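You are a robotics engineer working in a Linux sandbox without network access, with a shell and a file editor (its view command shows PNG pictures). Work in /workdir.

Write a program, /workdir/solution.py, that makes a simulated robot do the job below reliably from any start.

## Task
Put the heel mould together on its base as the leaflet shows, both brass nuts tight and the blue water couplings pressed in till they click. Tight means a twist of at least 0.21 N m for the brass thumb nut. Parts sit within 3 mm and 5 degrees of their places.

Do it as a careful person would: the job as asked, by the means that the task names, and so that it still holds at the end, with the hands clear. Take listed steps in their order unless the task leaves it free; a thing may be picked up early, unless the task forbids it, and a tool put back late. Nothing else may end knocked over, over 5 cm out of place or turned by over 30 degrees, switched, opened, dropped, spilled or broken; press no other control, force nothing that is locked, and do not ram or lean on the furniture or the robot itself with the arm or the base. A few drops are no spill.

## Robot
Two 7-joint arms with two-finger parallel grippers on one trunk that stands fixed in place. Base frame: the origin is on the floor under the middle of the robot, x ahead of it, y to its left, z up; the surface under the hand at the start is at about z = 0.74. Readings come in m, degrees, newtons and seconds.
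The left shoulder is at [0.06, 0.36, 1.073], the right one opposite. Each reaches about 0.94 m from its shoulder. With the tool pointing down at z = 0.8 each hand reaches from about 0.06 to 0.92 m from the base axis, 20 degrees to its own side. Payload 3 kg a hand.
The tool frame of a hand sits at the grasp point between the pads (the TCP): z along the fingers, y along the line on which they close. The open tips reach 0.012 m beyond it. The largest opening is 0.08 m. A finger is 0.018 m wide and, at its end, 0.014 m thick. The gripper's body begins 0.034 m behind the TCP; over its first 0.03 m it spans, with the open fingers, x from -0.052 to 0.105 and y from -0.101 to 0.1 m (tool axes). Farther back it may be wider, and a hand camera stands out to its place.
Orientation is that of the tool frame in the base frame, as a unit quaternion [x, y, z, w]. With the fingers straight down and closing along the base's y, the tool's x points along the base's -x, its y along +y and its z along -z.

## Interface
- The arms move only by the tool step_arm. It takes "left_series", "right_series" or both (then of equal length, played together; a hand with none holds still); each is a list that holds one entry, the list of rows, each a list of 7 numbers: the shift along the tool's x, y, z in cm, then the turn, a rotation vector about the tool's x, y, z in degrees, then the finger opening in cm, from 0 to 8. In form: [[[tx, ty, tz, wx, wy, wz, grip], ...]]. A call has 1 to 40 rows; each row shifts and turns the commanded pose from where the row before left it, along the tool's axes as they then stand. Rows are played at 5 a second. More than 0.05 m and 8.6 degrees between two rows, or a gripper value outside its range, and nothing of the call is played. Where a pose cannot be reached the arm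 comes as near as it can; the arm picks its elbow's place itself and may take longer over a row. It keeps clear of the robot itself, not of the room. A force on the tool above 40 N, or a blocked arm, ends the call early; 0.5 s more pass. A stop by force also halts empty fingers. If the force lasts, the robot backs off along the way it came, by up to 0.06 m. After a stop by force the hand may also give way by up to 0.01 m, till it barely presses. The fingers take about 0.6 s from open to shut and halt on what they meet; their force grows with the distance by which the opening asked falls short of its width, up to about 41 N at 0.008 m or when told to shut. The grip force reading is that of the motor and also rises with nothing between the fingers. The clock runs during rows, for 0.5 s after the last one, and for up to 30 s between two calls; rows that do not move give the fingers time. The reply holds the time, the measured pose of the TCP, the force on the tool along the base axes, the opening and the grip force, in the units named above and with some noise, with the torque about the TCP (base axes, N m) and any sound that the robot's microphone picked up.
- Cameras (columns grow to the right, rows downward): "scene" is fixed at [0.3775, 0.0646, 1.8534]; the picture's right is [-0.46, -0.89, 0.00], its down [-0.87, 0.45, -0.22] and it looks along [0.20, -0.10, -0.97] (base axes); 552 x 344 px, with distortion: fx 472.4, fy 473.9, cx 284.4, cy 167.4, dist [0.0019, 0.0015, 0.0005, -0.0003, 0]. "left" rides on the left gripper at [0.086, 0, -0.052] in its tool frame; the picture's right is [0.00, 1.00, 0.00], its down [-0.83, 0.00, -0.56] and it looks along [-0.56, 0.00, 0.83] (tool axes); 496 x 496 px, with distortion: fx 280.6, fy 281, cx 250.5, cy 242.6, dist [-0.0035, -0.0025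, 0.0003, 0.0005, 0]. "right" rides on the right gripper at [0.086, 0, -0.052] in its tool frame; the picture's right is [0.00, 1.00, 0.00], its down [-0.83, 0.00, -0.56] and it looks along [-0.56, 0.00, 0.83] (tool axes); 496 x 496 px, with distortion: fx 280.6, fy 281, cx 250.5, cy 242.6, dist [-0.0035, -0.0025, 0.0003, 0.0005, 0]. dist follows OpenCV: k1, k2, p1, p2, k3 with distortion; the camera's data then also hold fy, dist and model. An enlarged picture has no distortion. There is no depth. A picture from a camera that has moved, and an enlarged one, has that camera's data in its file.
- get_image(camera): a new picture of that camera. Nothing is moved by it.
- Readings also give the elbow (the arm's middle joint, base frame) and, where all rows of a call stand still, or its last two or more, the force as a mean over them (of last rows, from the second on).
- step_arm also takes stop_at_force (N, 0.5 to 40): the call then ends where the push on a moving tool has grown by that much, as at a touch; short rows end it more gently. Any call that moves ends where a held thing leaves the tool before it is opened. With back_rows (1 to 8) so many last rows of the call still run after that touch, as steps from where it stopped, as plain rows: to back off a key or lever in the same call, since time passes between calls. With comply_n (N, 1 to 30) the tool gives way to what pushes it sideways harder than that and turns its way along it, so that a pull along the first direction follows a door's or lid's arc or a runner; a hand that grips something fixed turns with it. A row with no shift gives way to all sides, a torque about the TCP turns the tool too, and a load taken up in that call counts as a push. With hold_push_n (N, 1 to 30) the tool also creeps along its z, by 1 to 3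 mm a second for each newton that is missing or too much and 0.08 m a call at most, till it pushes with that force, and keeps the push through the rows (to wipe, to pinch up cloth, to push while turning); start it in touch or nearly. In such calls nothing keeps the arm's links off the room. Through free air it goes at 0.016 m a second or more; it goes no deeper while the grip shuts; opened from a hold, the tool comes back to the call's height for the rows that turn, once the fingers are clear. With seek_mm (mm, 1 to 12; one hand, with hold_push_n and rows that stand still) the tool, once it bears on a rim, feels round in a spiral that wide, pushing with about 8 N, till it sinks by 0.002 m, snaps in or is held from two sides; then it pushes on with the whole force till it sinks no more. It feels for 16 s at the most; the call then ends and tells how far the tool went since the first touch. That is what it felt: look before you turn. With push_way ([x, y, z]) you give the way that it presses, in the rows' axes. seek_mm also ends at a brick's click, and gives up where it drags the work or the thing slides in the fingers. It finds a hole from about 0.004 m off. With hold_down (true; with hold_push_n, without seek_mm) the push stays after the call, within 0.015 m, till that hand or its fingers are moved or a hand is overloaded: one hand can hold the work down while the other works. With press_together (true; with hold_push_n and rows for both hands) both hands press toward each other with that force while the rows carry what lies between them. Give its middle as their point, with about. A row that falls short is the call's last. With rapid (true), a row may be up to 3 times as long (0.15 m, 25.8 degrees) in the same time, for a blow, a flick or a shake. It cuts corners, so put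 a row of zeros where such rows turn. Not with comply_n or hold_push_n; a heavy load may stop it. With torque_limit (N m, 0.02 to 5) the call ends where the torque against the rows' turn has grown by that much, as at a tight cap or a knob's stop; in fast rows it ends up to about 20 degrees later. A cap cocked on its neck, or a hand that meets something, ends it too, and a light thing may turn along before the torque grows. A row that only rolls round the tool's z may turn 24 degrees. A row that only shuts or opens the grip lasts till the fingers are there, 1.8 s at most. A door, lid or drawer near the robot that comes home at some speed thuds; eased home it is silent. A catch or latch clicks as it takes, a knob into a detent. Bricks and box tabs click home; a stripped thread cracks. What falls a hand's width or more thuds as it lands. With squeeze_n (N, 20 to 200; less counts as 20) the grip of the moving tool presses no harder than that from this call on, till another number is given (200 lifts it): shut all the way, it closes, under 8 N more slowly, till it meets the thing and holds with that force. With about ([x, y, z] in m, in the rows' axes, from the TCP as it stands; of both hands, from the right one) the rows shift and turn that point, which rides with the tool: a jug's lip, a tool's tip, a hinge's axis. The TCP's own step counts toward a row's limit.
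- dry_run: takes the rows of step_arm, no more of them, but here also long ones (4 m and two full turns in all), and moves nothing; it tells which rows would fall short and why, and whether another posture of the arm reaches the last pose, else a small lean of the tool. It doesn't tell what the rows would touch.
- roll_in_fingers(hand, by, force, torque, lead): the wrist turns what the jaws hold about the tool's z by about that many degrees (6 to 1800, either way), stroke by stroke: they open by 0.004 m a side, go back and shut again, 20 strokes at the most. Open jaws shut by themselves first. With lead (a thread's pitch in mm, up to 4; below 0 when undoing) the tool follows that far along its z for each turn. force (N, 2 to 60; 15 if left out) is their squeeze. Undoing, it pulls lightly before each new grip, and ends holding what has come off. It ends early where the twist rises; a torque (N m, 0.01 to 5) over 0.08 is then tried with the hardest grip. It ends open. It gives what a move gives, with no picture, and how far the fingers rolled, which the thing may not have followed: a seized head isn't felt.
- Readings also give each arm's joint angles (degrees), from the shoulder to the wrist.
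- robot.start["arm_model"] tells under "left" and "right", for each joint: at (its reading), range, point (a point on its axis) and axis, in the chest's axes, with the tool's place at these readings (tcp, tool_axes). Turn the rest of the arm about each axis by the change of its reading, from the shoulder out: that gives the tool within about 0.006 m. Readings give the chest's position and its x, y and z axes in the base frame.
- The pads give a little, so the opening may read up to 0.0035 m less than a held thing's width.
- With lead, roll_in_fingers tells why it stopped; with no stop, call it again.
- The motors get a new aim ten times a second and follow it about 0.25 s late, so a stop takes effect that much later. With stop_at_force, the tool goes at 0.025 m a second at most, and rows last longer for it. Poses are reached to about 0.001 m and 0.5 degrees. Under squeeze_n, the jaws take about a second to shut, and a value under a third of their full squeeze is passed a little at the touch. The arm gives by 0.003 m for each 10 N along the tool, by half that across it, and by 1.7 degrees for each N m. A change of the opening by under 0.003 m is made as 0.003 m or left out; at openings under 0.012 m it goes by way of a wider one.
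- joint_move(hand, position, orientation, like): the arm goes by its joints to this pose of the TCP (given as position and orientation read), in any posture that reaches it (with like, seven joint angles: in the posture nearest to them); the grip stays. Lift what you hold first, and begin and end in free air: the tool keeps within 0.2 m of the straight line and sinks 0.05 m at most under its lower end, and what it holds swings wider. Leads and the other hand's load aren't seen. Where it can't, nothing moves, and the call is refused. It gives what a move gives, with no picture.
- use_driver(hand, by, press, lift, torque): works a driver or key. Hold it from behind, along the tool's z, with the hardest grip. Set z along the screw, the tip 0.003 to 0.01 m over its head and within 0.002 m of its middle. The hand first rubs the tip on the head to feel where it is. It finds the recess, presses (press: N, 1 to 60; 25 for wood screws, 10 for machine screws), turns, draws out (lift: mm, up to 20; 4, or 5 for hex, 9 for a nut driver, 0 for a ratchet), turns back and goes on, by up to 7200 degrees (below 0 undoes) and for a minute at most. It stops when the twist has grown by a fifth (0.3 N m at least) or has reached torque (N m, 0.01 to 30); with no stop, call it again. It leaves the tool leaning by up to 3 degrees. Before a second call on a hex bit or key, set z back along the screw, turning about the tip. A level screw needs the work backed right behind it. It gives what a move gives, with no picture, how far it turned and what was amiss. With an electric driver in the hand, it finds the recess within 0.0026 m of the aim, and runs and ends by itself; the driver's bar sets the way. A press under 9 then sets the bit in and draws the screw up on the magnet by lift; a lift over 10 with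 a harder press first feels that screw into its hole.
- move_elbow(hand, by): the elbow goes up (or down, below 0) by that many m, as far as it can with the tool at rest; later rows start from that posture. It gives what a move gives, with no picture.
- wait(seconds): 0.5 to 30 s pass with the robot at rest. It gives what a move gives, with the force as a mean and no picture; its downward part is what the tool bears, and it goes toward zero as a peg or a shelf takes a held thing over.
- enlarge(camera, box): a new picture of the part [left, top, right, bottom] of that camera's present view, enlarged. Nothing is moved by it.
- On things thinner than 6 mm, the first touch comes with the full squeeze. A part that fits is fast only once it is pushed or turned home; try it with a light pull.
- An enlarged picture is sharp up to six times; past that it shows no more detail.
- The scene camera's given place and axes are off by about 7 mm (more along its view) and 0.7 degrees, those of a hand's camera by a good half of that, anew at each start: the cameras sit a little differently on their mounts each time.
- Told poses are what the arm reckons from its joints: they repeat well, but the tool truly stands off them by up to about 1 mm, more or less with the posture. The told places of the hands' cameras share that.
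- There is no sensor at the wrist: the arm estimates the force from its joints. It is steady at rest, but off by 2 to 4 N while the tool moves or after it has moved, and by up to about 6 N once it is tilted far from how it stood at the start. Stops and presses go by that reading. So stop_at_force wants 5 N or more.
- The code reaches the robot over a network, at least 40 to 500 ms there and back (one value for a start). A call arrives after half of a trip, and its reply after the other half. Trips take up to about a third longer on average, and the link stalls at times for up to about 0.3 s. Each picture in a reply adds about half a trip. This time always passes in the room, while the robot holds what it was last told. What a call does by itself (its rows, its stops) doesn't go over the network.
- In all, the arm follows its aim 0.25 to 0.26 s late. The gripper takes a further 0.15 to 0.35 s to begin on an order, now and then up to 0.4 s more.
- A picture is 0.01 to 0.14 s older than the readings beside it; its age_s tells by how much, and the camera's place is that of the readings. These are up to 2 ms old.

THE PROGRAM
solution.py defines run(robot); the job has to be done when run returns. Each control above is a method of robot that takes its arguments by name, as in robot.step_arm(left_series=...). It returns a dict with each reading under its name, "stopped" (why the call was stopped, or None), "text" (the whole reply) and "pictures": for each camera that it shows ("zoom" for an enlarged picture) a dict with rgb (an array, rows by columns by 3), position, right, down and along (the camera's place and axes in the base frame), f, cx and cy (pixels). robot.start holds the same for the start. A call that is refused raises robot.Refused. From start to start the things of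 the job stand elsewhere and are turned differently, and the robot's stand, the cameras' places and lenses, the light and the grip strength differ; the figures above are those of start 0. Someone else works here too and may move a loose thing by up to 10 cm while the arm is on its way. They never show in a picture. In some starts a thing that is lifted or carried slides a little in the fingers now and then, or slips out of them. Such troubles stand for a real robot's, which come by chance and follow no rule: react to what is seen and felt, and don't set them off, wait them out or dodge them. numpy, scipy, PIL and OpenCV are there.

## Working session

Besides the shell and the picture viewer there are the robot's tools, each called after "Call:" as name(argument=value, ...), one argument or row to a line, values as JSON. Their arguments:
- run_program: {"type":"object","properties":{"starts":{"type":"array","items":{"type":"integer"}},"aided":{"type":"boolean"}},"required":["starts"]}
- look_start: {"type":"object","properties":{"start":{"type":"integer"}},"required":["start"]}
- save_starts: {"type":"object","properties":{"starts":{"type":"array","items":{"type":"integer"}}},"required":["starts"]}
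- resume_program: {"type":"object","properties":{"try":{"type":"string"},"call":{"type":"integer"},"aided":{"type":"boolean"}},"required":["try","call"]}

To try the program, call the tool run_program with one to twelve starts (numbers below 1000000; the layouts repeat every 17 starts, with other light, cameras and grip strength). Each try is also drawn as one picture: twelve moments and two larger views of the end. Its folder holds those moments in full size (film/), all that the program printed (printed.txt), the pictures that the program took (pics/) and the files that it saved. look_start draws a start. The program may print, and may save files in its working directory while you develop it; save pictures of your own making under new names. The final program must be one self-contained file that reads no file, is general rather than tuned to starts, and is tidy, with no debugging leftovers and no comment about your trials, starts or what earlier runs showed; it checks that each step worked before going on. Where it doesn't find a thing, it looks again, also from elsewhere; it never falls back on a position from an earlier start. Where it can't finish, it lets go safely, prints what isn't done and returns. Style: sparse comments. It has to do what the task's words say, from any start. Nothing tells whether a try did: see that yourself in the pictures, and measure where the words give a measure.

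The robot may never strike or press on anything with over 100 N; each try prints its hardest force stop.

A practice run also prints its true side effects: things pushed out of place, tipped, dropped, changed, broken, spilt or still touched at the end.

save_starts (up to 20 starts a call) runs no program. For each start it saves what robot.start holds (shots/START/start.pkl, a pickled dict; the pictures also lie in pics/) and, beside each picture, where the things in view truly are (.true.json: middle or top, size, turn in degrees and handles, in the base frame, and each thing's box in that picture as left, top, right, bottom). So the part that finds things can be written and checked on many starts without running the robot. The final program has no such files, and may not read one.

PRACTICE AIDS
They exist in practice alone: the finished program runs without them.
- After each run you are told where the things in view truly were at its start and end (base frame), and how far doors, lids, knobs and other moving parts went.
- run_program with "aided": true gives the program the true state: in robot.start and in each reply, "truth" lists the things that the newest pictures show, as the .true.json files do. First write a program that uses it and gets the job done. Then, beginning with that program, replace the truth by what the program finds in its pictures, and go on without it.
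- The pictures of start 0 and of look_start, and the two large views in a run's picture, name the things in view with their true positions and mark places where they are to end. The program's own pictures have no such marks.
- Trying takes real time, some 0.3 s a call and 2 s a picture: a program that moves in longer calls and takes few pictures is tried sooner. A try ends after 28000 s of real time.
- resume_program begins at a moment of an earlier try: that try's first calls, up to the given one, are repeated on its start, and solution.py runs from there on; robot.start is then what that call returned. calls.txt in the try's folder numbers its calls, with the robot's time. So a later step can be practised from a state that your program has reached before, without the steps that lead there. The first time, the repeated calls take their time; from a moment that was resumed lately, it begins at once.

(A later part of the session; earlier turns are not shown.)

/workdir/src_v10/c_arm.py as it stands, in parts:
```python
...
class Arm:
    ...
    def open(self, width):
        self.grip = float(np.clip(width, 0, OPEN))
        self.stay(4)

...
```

Call:
run_program(
  starts=[86,88,90,93,95,97],
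  aided=true,
)

```text
start 86: the program ran to its end; ended at 589 s after 271 calls; force stops 0; side effects: none; picture: runs/058_start86/film.png
truly, at the start (base frame, m): mould cover plate middle [0.826, 0.101, 0.748], turned -90.0 degrees; core pin middle [0.575, 0.068, 0.758], turned -100.0 degrees; cavity block middle [0.489, 0.31, 0.766], turned -134.0 degrees; cavity block middle [0.775, 0.305, 0.766], turned 63.0 degrees; brass locking block middle [0.5, 0.233, 0.761], turned -124.0 degrees; seat core middle [0.602, 0.322, 0.748], turned -170.0 degrees; guide pillar middle [0.807, 0.419, 0.792], turned -74.0 degrees; copper sprue bush middle [0.751, 0.193, 0.756], turned -45.0 degrees; core pin middle [0.473, 0.046, 0.758], turned 115.0 degrees; cavity block middle [0.47, -0.025, 0.766], turned 83.0 degrees; cavity block middle [0.903, -0.254, 0.766], turned 97.0 degrees; brass locking block middle [0.608, 0.019, 0.761], turned 119.0 degrees; seat core middle [0.601, -0.102, 0.748], turned -89.0 degrees; guide pillar middle [0.826, -0.116, 0.792], turned -103.0 degrees; copper sprue bush middle [0.563, -0.246, 0.756], turned 158.0 degrees; brass thumb nut middle [0.585, 0.219, 0.749], turned 100.0 degrees
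truly, at the end (base frame, m): mould cover plate middle [0.496, 0.133, 0.748], turned -146.0 degrees; core pin middle [0.575, 0.068, 0.758], turned -100.0 degrees; cavity block middle [0.489, 0.31, 0.766], turned -134.0 degrees; cavity block middle [0.775, 0.305, 0.766], turned 63.0 degrees; brass locking block middle [0.5, 0.233, 0.761], turned -124.0 degrees; seat core middle [0.602, 0.322, 0.748], turned -170.0 degrees; guide pillar middle [0.807, 0.419, 0.792], turned -74.0 degrees; copper sprue bush middle [0.393, -0.121, 0.756], turned 135.0 degrees; core pin middle [0.473, 0.046, 0.758], turned 115.0 degrees; cavity block middle [0.47, -0.025, 0.766], turned 83.0 degrees; cavity block middle [0.903, -0.254, 0.766], turned 97.0 degrees; brass locking block middle [0.608, 0.019, 0.761], turned 119.0 degrees; seat core middle [0.601, -0.102, 0.748], turned -89.0 degrees; guide pillar middle [0.826, -0.116, 0.792], turned -103.0 degrees; copper sprue bush middle [0.563, -0.246, 0.756], turned 158.0 degrees; brass thumb nut middle [0.596, 0.261, 0.755], turned -17.0 degrees
The mould plate is turned 580

start 88: the program ran to its end; ended at 648 s after 319 calls; force stops 0; side effects: none; picture: runs/058_start88/film.png
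truly, at the start (base frame, m): mould cover plate middle [0.815, 0.008, 0.748], turned -93.0 degrees; core pin middle [0.561, -0.031, 0.758], turned -137.0 degrees; cavity block middle [0.425, 0.291, 0.766], turned -131.0 degrees; cavity block middle [0.573, 0.119, 0.766], turned -79.0 degrees; brass locking block middle [0.47, 0.126, 0.761], turned 15.0 degrees; seat core middle [0.579, 0.037, 0.748], turned 137.0 degrees; guide pillar middle [0.876, 0.312, 0.792], turned -69.0 degrees; copper sprue bush middle [0.789, 0.21, 0.756], turned 166.0 degrees; core pin middle [0.608, -0.06, 0.758], turned 156.0 degrees; cavity block middle [0.478, -0.019, 0.766], turned -145.0 degrees; cavity block middle [0.58, -0.195, 0.766], turned 133.0 degrees; brass locking block middle [0.749, -0.065, 0.761], turned 14.0 degrees; seat core middle [0.547, -0.096, 0.748], turned 167.0 degrees; guide pillar middle [0.835, -0.255, 0.792], turned -87.0 degrees; copper sprue bush middle [0.841, -0.348, 0.756], turned 107.0 degrees; brass thumb nut middle [0.462, -0.189, 0.749], turned 135.0 degrees
truly, at the end (base frame, m): mould cover plate middle [0.396, -0.271, 0.748], turned -38.0 degrees; core pin middle [0.561, -0.031, 0.758], turned -137.0 degrees; cavity block middle [0.425, 0.291, 0.766], turned -131.0 degrees; cavity block middle [0.568, 0.12, 0.766], turned -81.0 degrees; brass locking block middle [0.47, 0.126, 0.761], turned 15.0 degrees; seat core middle [0.579, 0.038, 0.748], turned 137.0 degrees; guide pillar middle [0.876, 0.312, 0.792], turned -69.0 degrees; copper sprue bush middle [0.789, 0.21, 0.756], turned 166.0 degrees; core pin middle [0.608, -0.06, 0.758], turned 156.0 degrees; cavity block middle [0.478, -0.019, 0.766], turned -145.0 degrees; cavity block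 middle [0.58, -0.195, 0.766], turned 133.0 degrees; brass locking block middle [0.395, -0.095, 0.761], turned -152.0 degrees; seat core middle [0.547, -0.096, 0.748], turned 167.0 degrees; guide pillar middle [0.835, -0.255, 0.792], turned -87.0 degrees; copper sprue bush middle [0.841, -0.348, 0.756], turned 107.0 degrees; brass thumb nut middle [0.462, -0.189, 0.749], turned 135.0 degrees
The mould plate is turned 642

start 90: the program ran to its end; ended at 389 s after 222 calls; force stops 0; side effects: none; picture: runs/058_start90/film.png
truly, at the start (base frame, m): mould cover plate middle [0.772, -0.116, 0.748], turned -87.0 degrees; core pin middle [0.547, -0.097, 0.758], turned 161.0 degrees; cavity block middle [0.487, -0.03, 0.766], turned -82.0 degrees; cavity block middle [0.419, -0.117, 0.766], turned 109.0 degrees; brass locking block middle [0.556, 0.058, 0.761], turned -78.0 degrees; seat core middle [0.454, 0.049, 0.748], turned -152.0 degrees; guide pillar middle [0.695, 0.169, 0.792], turned -90.0 degrees; copper sprue bush middle [0.856, 0.133, 0.756], turned -9.0 degrees; core pin middle [0.678, 0.097, 0.758], turned -26.0 degrees; cavity block middle [0.425, -0.335, 0.766], turned -27.0 degrees; cavity block middle [0.506, -0.339, 0.766], turned -45.0 degrees; brass locking block middle [0.701, -0.292, 0.761], turned 157.0 degrees; seat core middle [0.504, -0.206, 0.748], turned -34.0 degrees; guide pillar middle [0.705, -0.468, 0.792], turned -110.0 degrees; copper sprue bush middle [0.564, -0.338, 0.756], turned 90.0 degrees; brass thumb nut middle [0.79, 0.109, 0.749], turned -74.0 degrees
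truly, at the end (base frame, m): mould cover plate middle [0.351, 0.099, 0.748], turned 40.0 degrees; brass locking block middle [0.556, 0.058, 0.761], turned -78.0 degrees; seat core middle [0.454, 0.049, 0.748], turned -152.0 degrees; guide pillar middle [0.695, 0.169, 0.792], turned -90.0 degrees; copper sprue bush middle [0.856, 0.133, 0.756], turned -9.0 degrees; core pin middle [0.678, 0.097, 0.758], turned -26.0 degrees; cavity block middle [0.425, -0.335, 0.766], turned -27.0 degrees; cavity block middle [0.506, -0.339, 0.766], turned -45.0 degrees; brass locking block middle [0.34, -0.015, 0.761], turned 7.0 degrees; seat core middle [0.505, -0.208, 0.748], turned -32.0 degrees; guide pillar middle [0.705, -0.468, 0.792], turned -110.0 degrees; copper sprue bush middle [0.564, -0.338, 0.756], turned 90.0 degrees; brass thumb nut middle [0.79, 0.109, 0.749], turned -74.0 degrees; water coupling middle [0.795, 0.198, 0.748], turned 124.0 degrees; brass thumb nut middle [0.844, -0.408, 0.749], turned -163.0 degrees; water coupling middle [0.777, -0.49, 0.748], turned 126.0 degrees
The mould plate is turned 384

start 93: the program ran to its end; ended at 708 s after 317 calls; force stops 0; side effects: none; picture: runs/058_start93/film.png
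truly, at the start (base frame, m): mould cover plate middle [0.776, -0.067, 0.748], turned -88.0 degrees; core pin middle [0.715, -0.076, 0.758], turned 78.0 degrees; cavity block middle [0.399, -0.022, 0.766], turned -62.0 degrees; cavity block middle [0.612, 0.188, 0.766], turned 110.0 degrees; brass locking block middle [0.516, 0.204, 0.761], turned 140.0 degrees; seat core middle [0.316, 0.083, 0.748], turned -2.0 degrees; guide pillar middle [0.831, 0.235, 0.792], turned -93.0 degrees; copper sprue bush middle [0.633, -0.011, 0.762], turned -88.0 degrees; core pin middle [0.703, -0.177, 0.758], turned -59.0 degrees; cavity block middle [0.453, -0.155, 0.766], turned -54.0 degrees; cavity block middle [0.854, -0.359, 0.766], turned -100.0 degrees; brass locking block middle [0.71, -0.253, 0.761], turned 78.0 degrees; seat core middle [0.353, -0.212, 0.748], turned -114.0 degrees; guide pillar middle [0.732, -0.316, 0.792], turned -95.0 degrees; copper sprue bush middle [0.755, -0.395, 0.756], turned 17.0 degrees; brass thumb nut middle [0.494, 0.127, 0.749], turned -131.0 degrees
truly, at the end (base frame, m): mould cover plate middle [0.553, -0.002, 0.748], turned -92.0 degrees; core pin middle [0.505, 0.028, 0.758], turned 33.0 degrees; cavity block middle [0.399, -0.022, 0.766], turned -62.0 degrees; cavity block middle [0.612, 0.188, 0.766], turned 110.0 degrees; brass locking block middle [0.516, 0.204, 0.761], turned 140.0 degrees; seat core middle [0.316, 0.083, 0.748], turned -2.0 degrees; guide pillar middle [0.831, 0.235, 0.792], turned -93.0 degrees; copper sprue bush middle [0.633, -0.011, 0.762], turned -88.0 degrees; core pin middle [0.51, -0.06, 0.758], turned -60.0 degrees; cavity block middle [0.453, -0.155, 0.766], turned -54.0 degrees; cavity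 block middle [0.854, -0.359, 0.766], turned -100.0 degrees; brass locking block middle [0.71, -0.253, 0.761], turned 78.0 degrees; seat core middle [0.353, -0.212, 0.748], turned -114.0 degrees; guide pillar middle [0.732, -0.316, 0.792], turned -95.0 degrees; copper sprue bush middle [0.755, -0.395, 0.756], turned 17.0 degrees; brass thumb nut middle [0.494, 0.127, 0.749], turned -131.0 degrees
Giving up: too many tries

start 95: the program ran to its end; ended at 464 s after 247 calls; force stops 0; side effects: none; picture: runs/058_start95/film.png
truly, at the start (base frame, m): mould cover plate middle [0.759, -0.021, 0.748], turned -91.0 degrees; core pin middle [0.608, -0.301, 0.758], turned 5.0 degrees; cavity block middle [0.532, -0.04, 0.766], turned -66.0 degrees; cavity block middle [0.379, 0.2, 0.766], turned 43.0 degrees; brass locking block middle [0.504, -0.146, 0.761], turned -166.0 degrees; seat core middle [0.463, 0.143, 0.748], turned 64.0 degrees; guide pillar middle [0.772, 0.196, 0.792], turned -107.0 degrees; copper sprue bush middle [0.54, 0.069, 0.756], turned -90.0 degrees; core pin middle [0.698, 0.035, 0.758], turned 3.0 degrees; cavity block middle [0.446, -0.197, 0.766], turned -177.0 degrees; cavity block middle [0.756, -0.215, 0.766], turned -84.0 degrees; brass locking block middle [0.381, -0.17, 0.761], turned 166.0 degrees; seat core middle [0.58, -0.373, 0.748], turned -97.0 degrees; guide pillar middle [0.777, -0.317, 0.792], turned -104.0 degrees; copper sprue bush middle [0.766, -0.38, 0.756], turned -12.0 degrees; brass thumb nut middle [0.793, 0.296, 0.749], turned 50.0 degrees
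truly, at the end (base frame, m): mould cover plate middle [0.461, -0.326, 0.748], turned -143.0 degrees; core pin middle [0.608, -0.301, 0.758], turned 5.0 degrees; cavity block middle [0.532, -0.041, 0.766], turned -67.0 degrees; cavity block middle [0.379, 0.2, 0.766], turned 43.0 degrees; brass locking block middle [0.504, -0.146, 0.761], turned -166.0 degrees; seat core middle [0.463, 0.143, 0.748], turned 64.0 degrees; guide pillar middle [0.772, 0.196, 0.792], turned -107.0 degrees; copper sprue bush middle [0.54, 0.069, 0.756], turned -90.0 degrees; core pin middle [0.46, 0.028, 0.758], turned -167.0 degrees; cavity block middle [0.446, -0.198, 0.766], turned -176.0 degrees; cavity block middle [0.756, -0.215, 0.766], turned -84.0 degrees; brass locking block middle [0.381, -0.17, 0.761], turned 166.0 degrees; seat core middle [0.58, -0.373, 0.748], turned -97.0 degrees; guide pillar middle [0.777, -0.317, 0.792], turned -104.0 degrees; copper sprue bush middle [0.766, -0.38, 0.756], turned -12.0 degrees; brass thumb nut middle [0.793, 0.296, 0.749], turned 50.0 degrees
The mould plate is turned 460

start 97: the program ran to its end; ended at 500 s after 246 calls; force stops 0; side effects: none; picture: runs/058_start97/film.png
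truly, at the start (base frame, m): mould cover plate middle [0.76, -0.045, 0.748], turned -90.0 degrees; core pin middle [0.766, 0.145, 0.758], turned -90.0 degrees; cavity block middle [0.541, 0.143, 0.766], turned 99.0 degrees; cavity block middle [0.658, 0.148, 0.766], turned -110.0 degrees; brass locking block middle [0.596, 0.214, 0.761], turned -179.0 degrees; seat core middle [0.411, -0.081, 0.748], turned 58.0 degrees; guide pillar middle [0.843, 0.237, 0.792], turned -81.0 degrees; copper sprue bush middle [0.583, 0.032, 0.756], turned 123.0 degrees; core pin middle [0.442, 0.084, 0.758], turned 16.0 degrees; cavity block middle [0.452, -0.336, 0.766], turned 136.0 degrees; cavity block middle [0.555, -0.244, 0.766], turned 85.0 degrees; brass locking block middle [0.884, -0.341, 0.761], turned -108.0 degrees; seat core middle [0.422, -0.226, 0.748], turned -24.0 degrees; guide pillar middle [0.716, -0.317, 0.792], turned -61.0 degrees; copper sprue bush middle [0.813, -0.435, 0.756], turned 163.0 degrees; brass thumb nut middle [0.698, -0.133, 0.749], turned 100.0 degrees
truly, at the end (base frame, m): mould cover plate middle [0.378, 0.219, 0.748], turned 56.0 degrees; core pin middle [0.766, 0.145, 0.758], turned -90.0 degrees; cavity block middle [0.541, 0.143, 0.766], turned 99.0 degrees; cavity block middle [0.658, 0.148, 0.766], turned -110.0 degrees; brass locking block middle [0.596, 0.214, 0.761], turned -179.0 degrees; seat core middle [0.411, -0.081, 0.748], turned 58.0 degrees; guide pillar middle [0.843, 0.237, 0.792], turned -81.0 degrees; copper sprue bush middle [0.583, 0.032, 0.756], turned 123.0 degrees; core pin middle [0.442, 0.084, 0.758], turned 16.0 degrees; cavity block middle [0.452, -0.336, 0.766], turned 136.0 degrees; cavity block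 middle [0.557, -0.246, 0.766], turned 88.0 degrees; brass locking block middle [0.884, -0.341, 0.761], turned -108.0 degrees; seat core middle [0.416, -0.223, 0.748], turned -21.0 degrees; guide pillar middle [0.716, -0.317, 0.792], turned -61.0 degrees; copper sprue bush middle [0.813, -0.435, 0.756], turned 163.0 degrees; brass thumb nut middle [0.491, -0.001, 0.749], turned 103.0 degrees
The mould plate is turned 493
```

```bash
cd /workdir; for s in 86 88 90 95 97; do echo "--- $s"; grep -E "INJECT|Retrying|  meet|  both|STOP|^== cover|unwind" runs/058_start$s/log.txt | cut -c1-190; grep -A40 INJECT runs/058_start$s/log.txt | grep -E "large cover" | head -4 | cut -c1-120; grep -c "short" runs/058_start$s/log.txt; done
```

```text
--- 86
  unwind left True 31.02 [ 36. -38. -46. 136. -28.  75.  24.]
Retrying: the water coupling is not where it was
  meetings 99 [6.2 6.2 6.2 6.2 6.2 6.2 6.2 6.2]
  s012  meet 0.76 [ 0.0008 -0.0009  0.0012] [-19.  18.  44. 127. 122.  56. -85.] [ 35.  37. -40. 104.  93. 119. -66.]
  both 0.05 [-2.2  1.   2. ] [-0.8  0.3 -9.7] [ 0.7 -0.   1. ]
INJECT [0.625 0.111 0.89 ] 412.1
== cover plate [0.588 0.141 0.768] to [0.444 0.102 0.756] left 7.13 yaw -71 lean 0 z 35.8 > yaw 19 lean 10 z 15.5 clock 446.8
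  meetings 101 [6.2 6.2 6.2 6.2 6.2 6.2 6.2 6.2]
  s018  meet 0.74 [-0.0009  0.0002  0.0004] [ -43.   78.   70.  124.  -66.  -24. -163.] [ 31.  37. -35. 103.  92. 116. -98.]
  both 0.05 [-1.6  0.1  2.7] [-1.8  1.6 -7.8] [0.7 0.3 0.6]
== cover plate [ 0.394 -0.262  0.748] to [0.496 0.134 0.74 ] right 4.92 yaw 124 lean 0 z 15.0 > yaw 34 lean 0 z 15.0 clock 537.7
  unwind left True 34.77 [-141.   41.  132.  136.  -30.   76.   26.]
  unwind right True 30.4 [ 34. -38. -45. 136. -27.  74.  23.]
  large cover plate [0.5876 0.142  0.7761] -160.63 170.31 0.83 0.99 23.87
  large cover plate [0.5987 0.1102 0.782 ] -160.56 170.44 0.6 0.93 14.79
  large cover plate [0.9198 0.2881 0.8131] -51.19 159.33 0.61 0.98 12.06
  large cover plate [0.85   0.2212 0.8365] -51.13 159.76 0.46 0.75 3.25
0
--- 88
  meetings 90 [4.6 4.8 4.8 4.8 5.  5.  5.  5.1]
  s010  meet 0.78 [-0.0003  0.001   0.0006] [ -38.   30.   67.  126.  118.   45. -122.] [  6.  42.   2.  67.  60. 108. -76.]
  both 0.05 [-1.1  1.1  0.5] [-1.9  1.1 -6.5] [0.2 0.4 0.4]
  unwind right True 45.84 [-89. -50.  54. 134.  39.  82. -33.]
INJECT [0.633 0.171 0.89 ] 350.6
== cover plate [0.633 0.153 0.762] to [ 0.476 -0.31   0.756] right 10.12 yaw 85 lean 14 z 30.1 > yaw 10 lean 11 z 17.3 clock 377.2
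  STOP stopped in row 8 (right hand): the held thing left the tool; the commanded pose is now the measured one 0.0 [0.628 0.164 0.802] 
Retrying: the cover plate slipped out
== cover plate [0.632 0.153 0.762] to [ 0.476 -0.31   0.756] right 11.2 yaw 82 lean 14 z 28.8 > yaw 7 lean 11 z 16.1 clock 465.2
Retrying: something is in the way of the cover plate
== cover plate [0.631 0.153 0.763] to [0.562 0.248 0.756] left 12.58 yaw -98 lean -19 z 29.7 > yaw -158 lean -16 z 16.2 clock 485.4
Retrying: something is in the way of the cover plate
== cover plate [0.633 0.154 0.762] to [ 0.476 -0.31   0.756] right 13.42 yaw 82 lean -8 z 28.6 > yaw -174 lean -12 z 17.5 clock 509.2
  unwind left True 26.72 [ 111.   36. -138.  137.   24.   73.  -21.]
Retrying: something is in the way of the cover plate
== cover plate [0.632 0.153 0.762] to [ 0.416 -0.386  0.756] right 14.07 yaw 82 lean 19 z 29.9 > yaw 52 lean 16 z 17.1 clock 537.6
  meetings 94 [4.5 4.7 4.7 4.7 5.1 5.1 5.1 5.2]
  s020  meet 0.8 [-0.0001 -0.0009 -0.0004] [  36.   13.  -13.  129.  128.   66. -109.] [  2.  38.   6.  80.  55. 104. -83.]
  both 0.05 [-3.   2.1 -0.9] [ 1.3 -1.8 -7. ] [0.  0.4 1.1]
== cover plate [ 0.416 -0.386  0.748] to [ 0.396 -0.27   0.74 ] left 4.95 yaw 52 lean 0 z 15.0 > yaw -38 lean 0 z 15.0 clock 615.4
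  large cover plate [0.6299 0.1538 0.7695] -4.58 159.37 0.9 1.0 26.95
  large cover plate [0.628  0.2113 0.8124] -8.6 152.69 0.34 0.81 2.5
  large cover plate [0.7443 0.3805 0.74  ] 90.05 0.01 0.27 0.91 2.37
  large cover plate [0.6353 0.1819 0.7399] 174.54 0.01 0.27 0.87 1.64
0
--- 90
  meetings 101 [6.2 6.2 6.2 6.2 6.2 6.2 6.2 6.2]
  s007  meet 0.8 [ 0.0025  0.0006 -0.0007] [ -48.   90.   81.  134.  -26.  -17. -210.] [ -7.  33.  12. 102.  73.  98. -96.]
  both 0.05 [1.3 1.9 1.7] [-0.6  2.9 -3.3] [-0.3  0.5  0.6]
  unwind right True 33.47 [-142.   40.  132.  136.  -29.   76.   26.]
INJECT [ 0.501 -0.151  0.89 ] 259.8
== cover plate [ 0.524 -0.16   0.765] to [0.352 0.098 0.756] right 7.48 yaw 10 lean 0 z 33.2 > yaw 40 lean 8 z 15.9 clock 275.0
  meetings 88 [4.6 4.8 4.8 4.8 5.  5.  5.  5.1]
  s013  meet 0.53 [-0.0002  0.0004 -0.0004] [  58.   15.  -36.  130.  130.   71. -105.] [ 11.  42.  -4.  68.  63. 109. -77.]
  both 0.05 [-4.3 -0.4 -0.9] [ 1.1  6.  -4.1] [-1.1  0.1 -0.1]
== cover plate [0.352 0.098 0.748] to [0.352 0.098 0.74 ] right 1.17 yaw 40 lean 0 z 15.0 > yaw 40 lean 0 z 15.0 clock 358.4
  large cover plate [ 0.5224 -0.1599  0.7732] -79.92 171.57 0.83 1.0 24.36
  large cover plate [0.3991 0.2023 0.7879] -85.79 165.05 0.37 0.97 6.82
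  large cover plate [ 0.519  -0.1421  0.7401] 107.31 0.02 0.25 0.8 -0.59
  large cover plate [0.4481 0.1044 0.8191] -84.67 155.56 0.16 0.92 -1.08
0
--- 95
  meetings 101 [6.2 6.2 6.2 6.2 6.2 6.2 6.2 6.2]
  s010  meet 0.79 [-0.0011  0.0007 -0.0016] [ -48.   91.   82.  134.  -26.  -17. -210.] [ 125.  -73. -103.  108.   22.   62.  -69.]
  both 0.05 [ 1.3 -2.6  1.1] [-1.2 -1.5 -5.8] [-0.1  0.3  0.2]
  unwind left True 33.98 [-142.   40.  132.  136.  -30.   76.   26.]
INJECT [0.564 0.045 0.89 ] 344.3
  unwind right True 62.32 [ 61. -63. -57. 133. -49.  92.  42.]
== cover plate [0.614 0.018 0.78 ] to [ 0.348 -0.322  0.74 ] left 6.77 yaw -175 lean 0 z 48.9 > yaw -40 lean -0 z 16.8 clock 384.8
  STOP stopped in row 11 (left hand): the held thing left the tool; the commanded pose is now the measured one 0.04 [ 0.497 -0.132  0.824] 
Retrying: the cover plate slipped out
== cover plate [ 0.568 -0.089  0.787] to [ 0.462 -0.326  0.74 ] right 8.32 yaw 52 lean 20 z 57.1 > yaw 37 lean 18 z 18.5 clock 419.4
  large cover plate [0.6139 0.0176 0.7721] -84.93 0.0 0.83 0.98 24.06
  large cover plate [0.6138 0.0176 0.7841] -84.94 180.0 0.83 0.95 21.84
  large cover plate [0.634  0.3259 0.74  ] 90.06 0.0 0.28 0.88 1.58
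  large cover plate [ 0.6257 -0.0506  0.7938] -178.56 162.95 0.19 0.91 -0.49
0
--- 97
  meetings 101 [6.2 6.2 6.2 6.2 6.2 6.2 6.2 6.2]
  s007  meet 0.82 [ 0.0005 -0.0002 -0.0017] [ -46.   86.   76.  130.  -50.  -19. -184.] [-15.  34.  22. 104.  70.  93. -94.]
  both 0.05 [ 4.9 -1.5 -0.1] [-0.9 -4.5 -8.4] [-0.3  0.1  0.3]
  unwind right True 33.27 [-142.   40.  132.  136.  -29.   76.   26.]
INJECT [ 0.519 -0.186  0.89 ] 303.2
== cover plate [ 0.524 -0.202  0.766] to [0.362 0.196 0.756] right 9.44 yaw 40 lean 15 z 37.0 > yaw 40 lean 21 z 15.9 clock 325.2
Retrying: the place on the table is not free
== cover plate [ 0.524 -0.201  0.768] to [0.324 0.082 0.756] right 4.31 yaw 41 lean 34 z 39.9 > yaw 70 lean 41 z 16.2 clock 379.7
  meetings 99 [6.2 6.2 6.2 6.2 6.2 6.2 6.2 6.2]
  s014  meet 0.46 [-0.0003 -0.0005  0.0005] [-18.  -2.  44. 134. 126.  59. -73.] [ 20.  17. -19. 113.  82. 107. -62.]
  both 0.05 [ 3.9 -2.  -0.3] [-0.7 -3.1 -6. ] [-0.4 -0.1  0.2]
== cover plate [0.362 0.196 0.748] to [0.362 0.196 0.74 ] left 3.06 yaw 41 lean -0 z 15.0 > yaw -124 lean -0 z 15.0 clock 457.9
  large cover plate [ 0.5238 -0.2034  0.7735] -49.79 168.72 0.52 0.94 11.9
  large cover plate [ 0.5764 -0.1572  0.7401] 130.12 0.01 0.36 0.65 0.05
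  large cover plate [ 0.5058 -0.226   0.7696] -54.53 162.14 0.22 0.88 0.04
  large cover plate [ 0.5071 -0.2356  0.74  ] 121.11 0.03 0.16 0.79 -3.9
0
```

```bash
cd /workdir; grep -v -E "^(found|  no) |large" runs/058_start93/log.txt | cut -c1-200 | awk '{k=substr($0,1,22); if(k==p){n++; if(n<2)print} else {n=0; print}; p=k}' | tail -90
```

```text
calibrate 19 19 [-1.3  2.4  3.2  4.8 -1.5  4.   0.1  0.9 -0.1 -1.4  2.4  0.5 -9.8  3.6
 -2.4 -0.1 -0.9 -0.1] 0.09
  socket guide pillar [0.831 0.235 0.744] 0.61 0.42 0.83 0.96 0.83
  socket guide pillar [0.711 0.242 0.744] None None 0 0 -9
== core pin [ 0.716 -0.076  0.758] to [0.504 0.026 0.74 ] right 1.23 yaw 45 lean 0 z 20.4 > yaw -0 lean -0 z 20.4 clock 133.6
  s001  confirm 0.89 0.96 9.56 2.46 0.01
  lower [-0.2 -0.  -0.9] [-0.3 -1.3 -0.7] None 
  shut 15.0 15.8 35.0
  s002  in hand 0.83 1 [-0.4 -1.4  0.2] [-0. -0. -0.]
  lower [ 0.4 -0.3 -0.2] [-1.9 -0.4  5.9] None 
  s003  confirm 0.93 0.94 9.83 1.04 0.01
CK ck_204.8.pkl real 370
== core pin [ 0.703 -0.179  0.758] to [ 0.51  -0.062  0.74 ] right 1.92 yaw 15 lean 0 z 20.4 > yaw 15 lean 0 z 20.4 clock 204.8
  s004  confirm 0.9 0.86 8.87 0.68 0.01
  lower [ 0.5  1.  -0.4] [-0.6 -0.8  0.9] None 
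  shut 15.0 15.8 35.1
  s005  in hand 0.91 1 [-0.5 -1.5  0.4] [-0.  -0.2 -0. ]
  lower [ 0.1 -0.1 -0.6] [-0.7 -0.2  4.7] None 
  s006  confirm 0.93 0.91 9.63 0.38 0.01
CK ck_244.9.pkl real 408
== pull cover plate [ 0.777 -0.068  0.748] right 0.08 yaw 0 lean -15 z 16.9 [-52.8  -0.    0. ]
  s007  confirm 0.87 0.97 21.12 0.64 0.2
  lower [0.1 0.6 0.3] [-1.7 -0.4  2.4] None 
  pulled [0.5 0.6 0.4] [ 2.7 -0.6  2.4] None
CK ck_266.7.pkl real 428
CK ck_276.4.pkl real 445
  s008  confirm 0.92 0.99 24.47 0.27 0.07
  lower [-0.1 -0.  -0.4] [0.5 0.2 0.8] None 
  shut 51.7 52.0 34.7
  meetings 101 [6.2 6.2 6.2 6.2 6.2 6.2 6.2 6.2]
  s009  in hand 0.83 1 [-1.5  0.5 -0.9] [-0.   0.1 -0.2]
  s010  meet 0.81 [ 0.0016 -0.0006 -0.0019] [ -47.   88.   77.  130.  -46.  -17. -189.] [-12.  33.  18. 104.  71.  95. -95.]
  both 0.05 [-0.4  3.2 -2. ] [-0.6  5.  -6. ] [0.7 0.6 0.1]
  unwind right True 34.56 [-141.   41.  132.  136.  -30.   76.   26.]
  HEARD heard: thud 361.1
INJECT [0.573 0.018 0.89 ] 361.1
CK ck_361.1.pkl real 546
CK ck_395.0.pkl real 583
== pull cover plate [ 0.558 -0.01   0.748] right 0 yaw 15 lean 0 z 28.0 [-6.  6. -3.]
  s011  confirm 0.94 0.99 26.77 1.45 0.05
  lower [-0.3  0.3  0.4] [-0.9 -0.3  0. ] None 
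  pulled [ 2.2 -0.5  3.4] [ 3.4 -4.1  5.5] None
CK ck_420.6.pkl real 608
CK ck_449.7.pkl real 638
== pull cover plate [ 0.554 -0.006  0.748] right 0 yaw 15 lean 0 z 28.0 [-2.  2. -3.]
  s012  confirm 0.95 0.99 27.13 0.54 0.08
  lower [ 0.  -0.   0.3] [-0.9 -1.   0.8] None 
  pulled [ 1.9 -1.9  3.2] [-0.6 -5.2  8.8] None
CK ck_471.2.pkl real 660
CK ck_500.1.pkl real 688
== pull cover plate [ 0.554 -0.006  0.748] right 0 yaw 15 lean 0 z 28.0 [-2.  2. -3.]
  s013  confirm 0.94 0.99 27.06 0.26 0.08
  lower [ 0.2 -0.1  0.4] [-2.2 -1.3  0. ] None 
  pulled [ 1.9 -1.7  3.3] [ 0.2 -5.1  8. ] None
CK ck_521.5.pkl real 709
CK ck_550.0.pkl real 737
== pull cover plate [ 0.554 -0.006  0.748] right 0 yaw 15 lean 0 z 28.0 [-2.  2. -3.]
  s014  confirm 0.94 0.99 26.9 0.31 0.08
  lower [-0.2 -0.1  0.5] [-0.3  0.2  0.2] None 
  pulled [ 1.9 -1.1  3.3] [ 2.  -3.6  7.3] None
CK ck_571.3.pkl real 760
CK ck_600.3.pkl real 788
== pull cover plate [ 0.554 -0.004  0.748] right 0 yaw 15 lean 0 z 28.0 [-2.  2. -3.]
  s015  confirm 0.94 0.99 26.93 0.39 0.07
  lower [0.  0.5 0.5] [-0.7 -0.9 -0.1] None 
  pulled [ 1.5 -0.3  3.2] [ 0.7 -3.9  5.7] None
CK ck_621.4.pkl real 808
CK ck_650.4.pkl real 836
== pull cover plate [ 0.554 -0.004  0.748] right 0 yaw 60 lean 0 z 28.0 [-2.  0. -3.]
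  s016  confirm 0.96 0.99 25.64 0.41 0.03
  lower [-0.6  0.6  0.3] [-2.2  0.   1.1] None 
  pulled [1.6 0.6 3.3] [-1.1 -0.6  7.4] None
CK ck_671.9.pkl real 857
CK ck_701.2.pkl real 885
Giving up: too many tries
```

```bash
cd /workdir; ls runs/058_start93/*.jpg | tr '\n' ' '; grep -A8 INJECT runs/058_start93/log.txt | cut -c1-130; python3 - <<'E'
from PIL import Image
import glob
fs=['runs/058_start93/s011_confirm.jpg']+[sorted(glob.glob(f'runs/058_start{s}/s*confirm*.jpg'))[-1] for s in (95,88)]
W=Image.new('RGB',(640*3,1280))
for i,f in enumerate(fs):
    im=Image.open(f).convert('RGB'); im.thumbnail((640,640)); W.paste(im,(i*640,0))
for i,s in enumerate((93,95,88)):
    im=Image.open(f'runs/058_start{s}/film.png').convert('RGB').crop((0,600,640,1000)); W.paste(im,(i*640,640))
W.crop((0,0,1920,1040)).save('v/a.png')
E
```

```text
runs/058_start93/s001_confirm.jpg runs/058_start93/s002_hand.jpg runs/058_start93/s003_confirm.jpg runs/058_start93/s004_confirm.jpg runs/058_start93/s005_hand.jpg runs/058_start93/s006_confirm.jpg runs/058_start93/s007_confirm.jpg runs/058_start93/s008_confirm.jpg runs/058_start93/s009_hand.jpg runs/058_start93/s010_meet.jpg runs/058_start93/s011_confirm.jpg runs/058_start93/s012_confirm.jpg runs/058_start93/s013_confirm.jpg runs/058_start93/s014_confirm.jpg runs/058_start93/s015_confirm.jpg runs/058_start93/s016_confirm.jpg INJECT [0.573 0.018 0.89 ] 361.1
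CK ck_361.1.pkl real 546
  large cover plate [ 0.5584 -0.01    0.756 ] -1.84 180.0 0.8 0.98 20.41
found cover plate
  large cover plate [ 0.5582 -0.0093  0.7412] 178.15 0.12 0.64 0.96 16.19
  large cover plate [0.7656 0.3973 0.786 ] -16.06 171.19 0.75 0.98 13.27
  large cover plate [0.5489 0.1754 0.8228] -83.92 177.81 0.51 0.5 1.47
  large cover plate [0.5083 0.285  0.8169] -99.96 161.16 0.21 0.96 1.2
  large cover plate [0.5285 0.3569 0.74  ] 86.63 0.03 0.21 0.94 0.92
```

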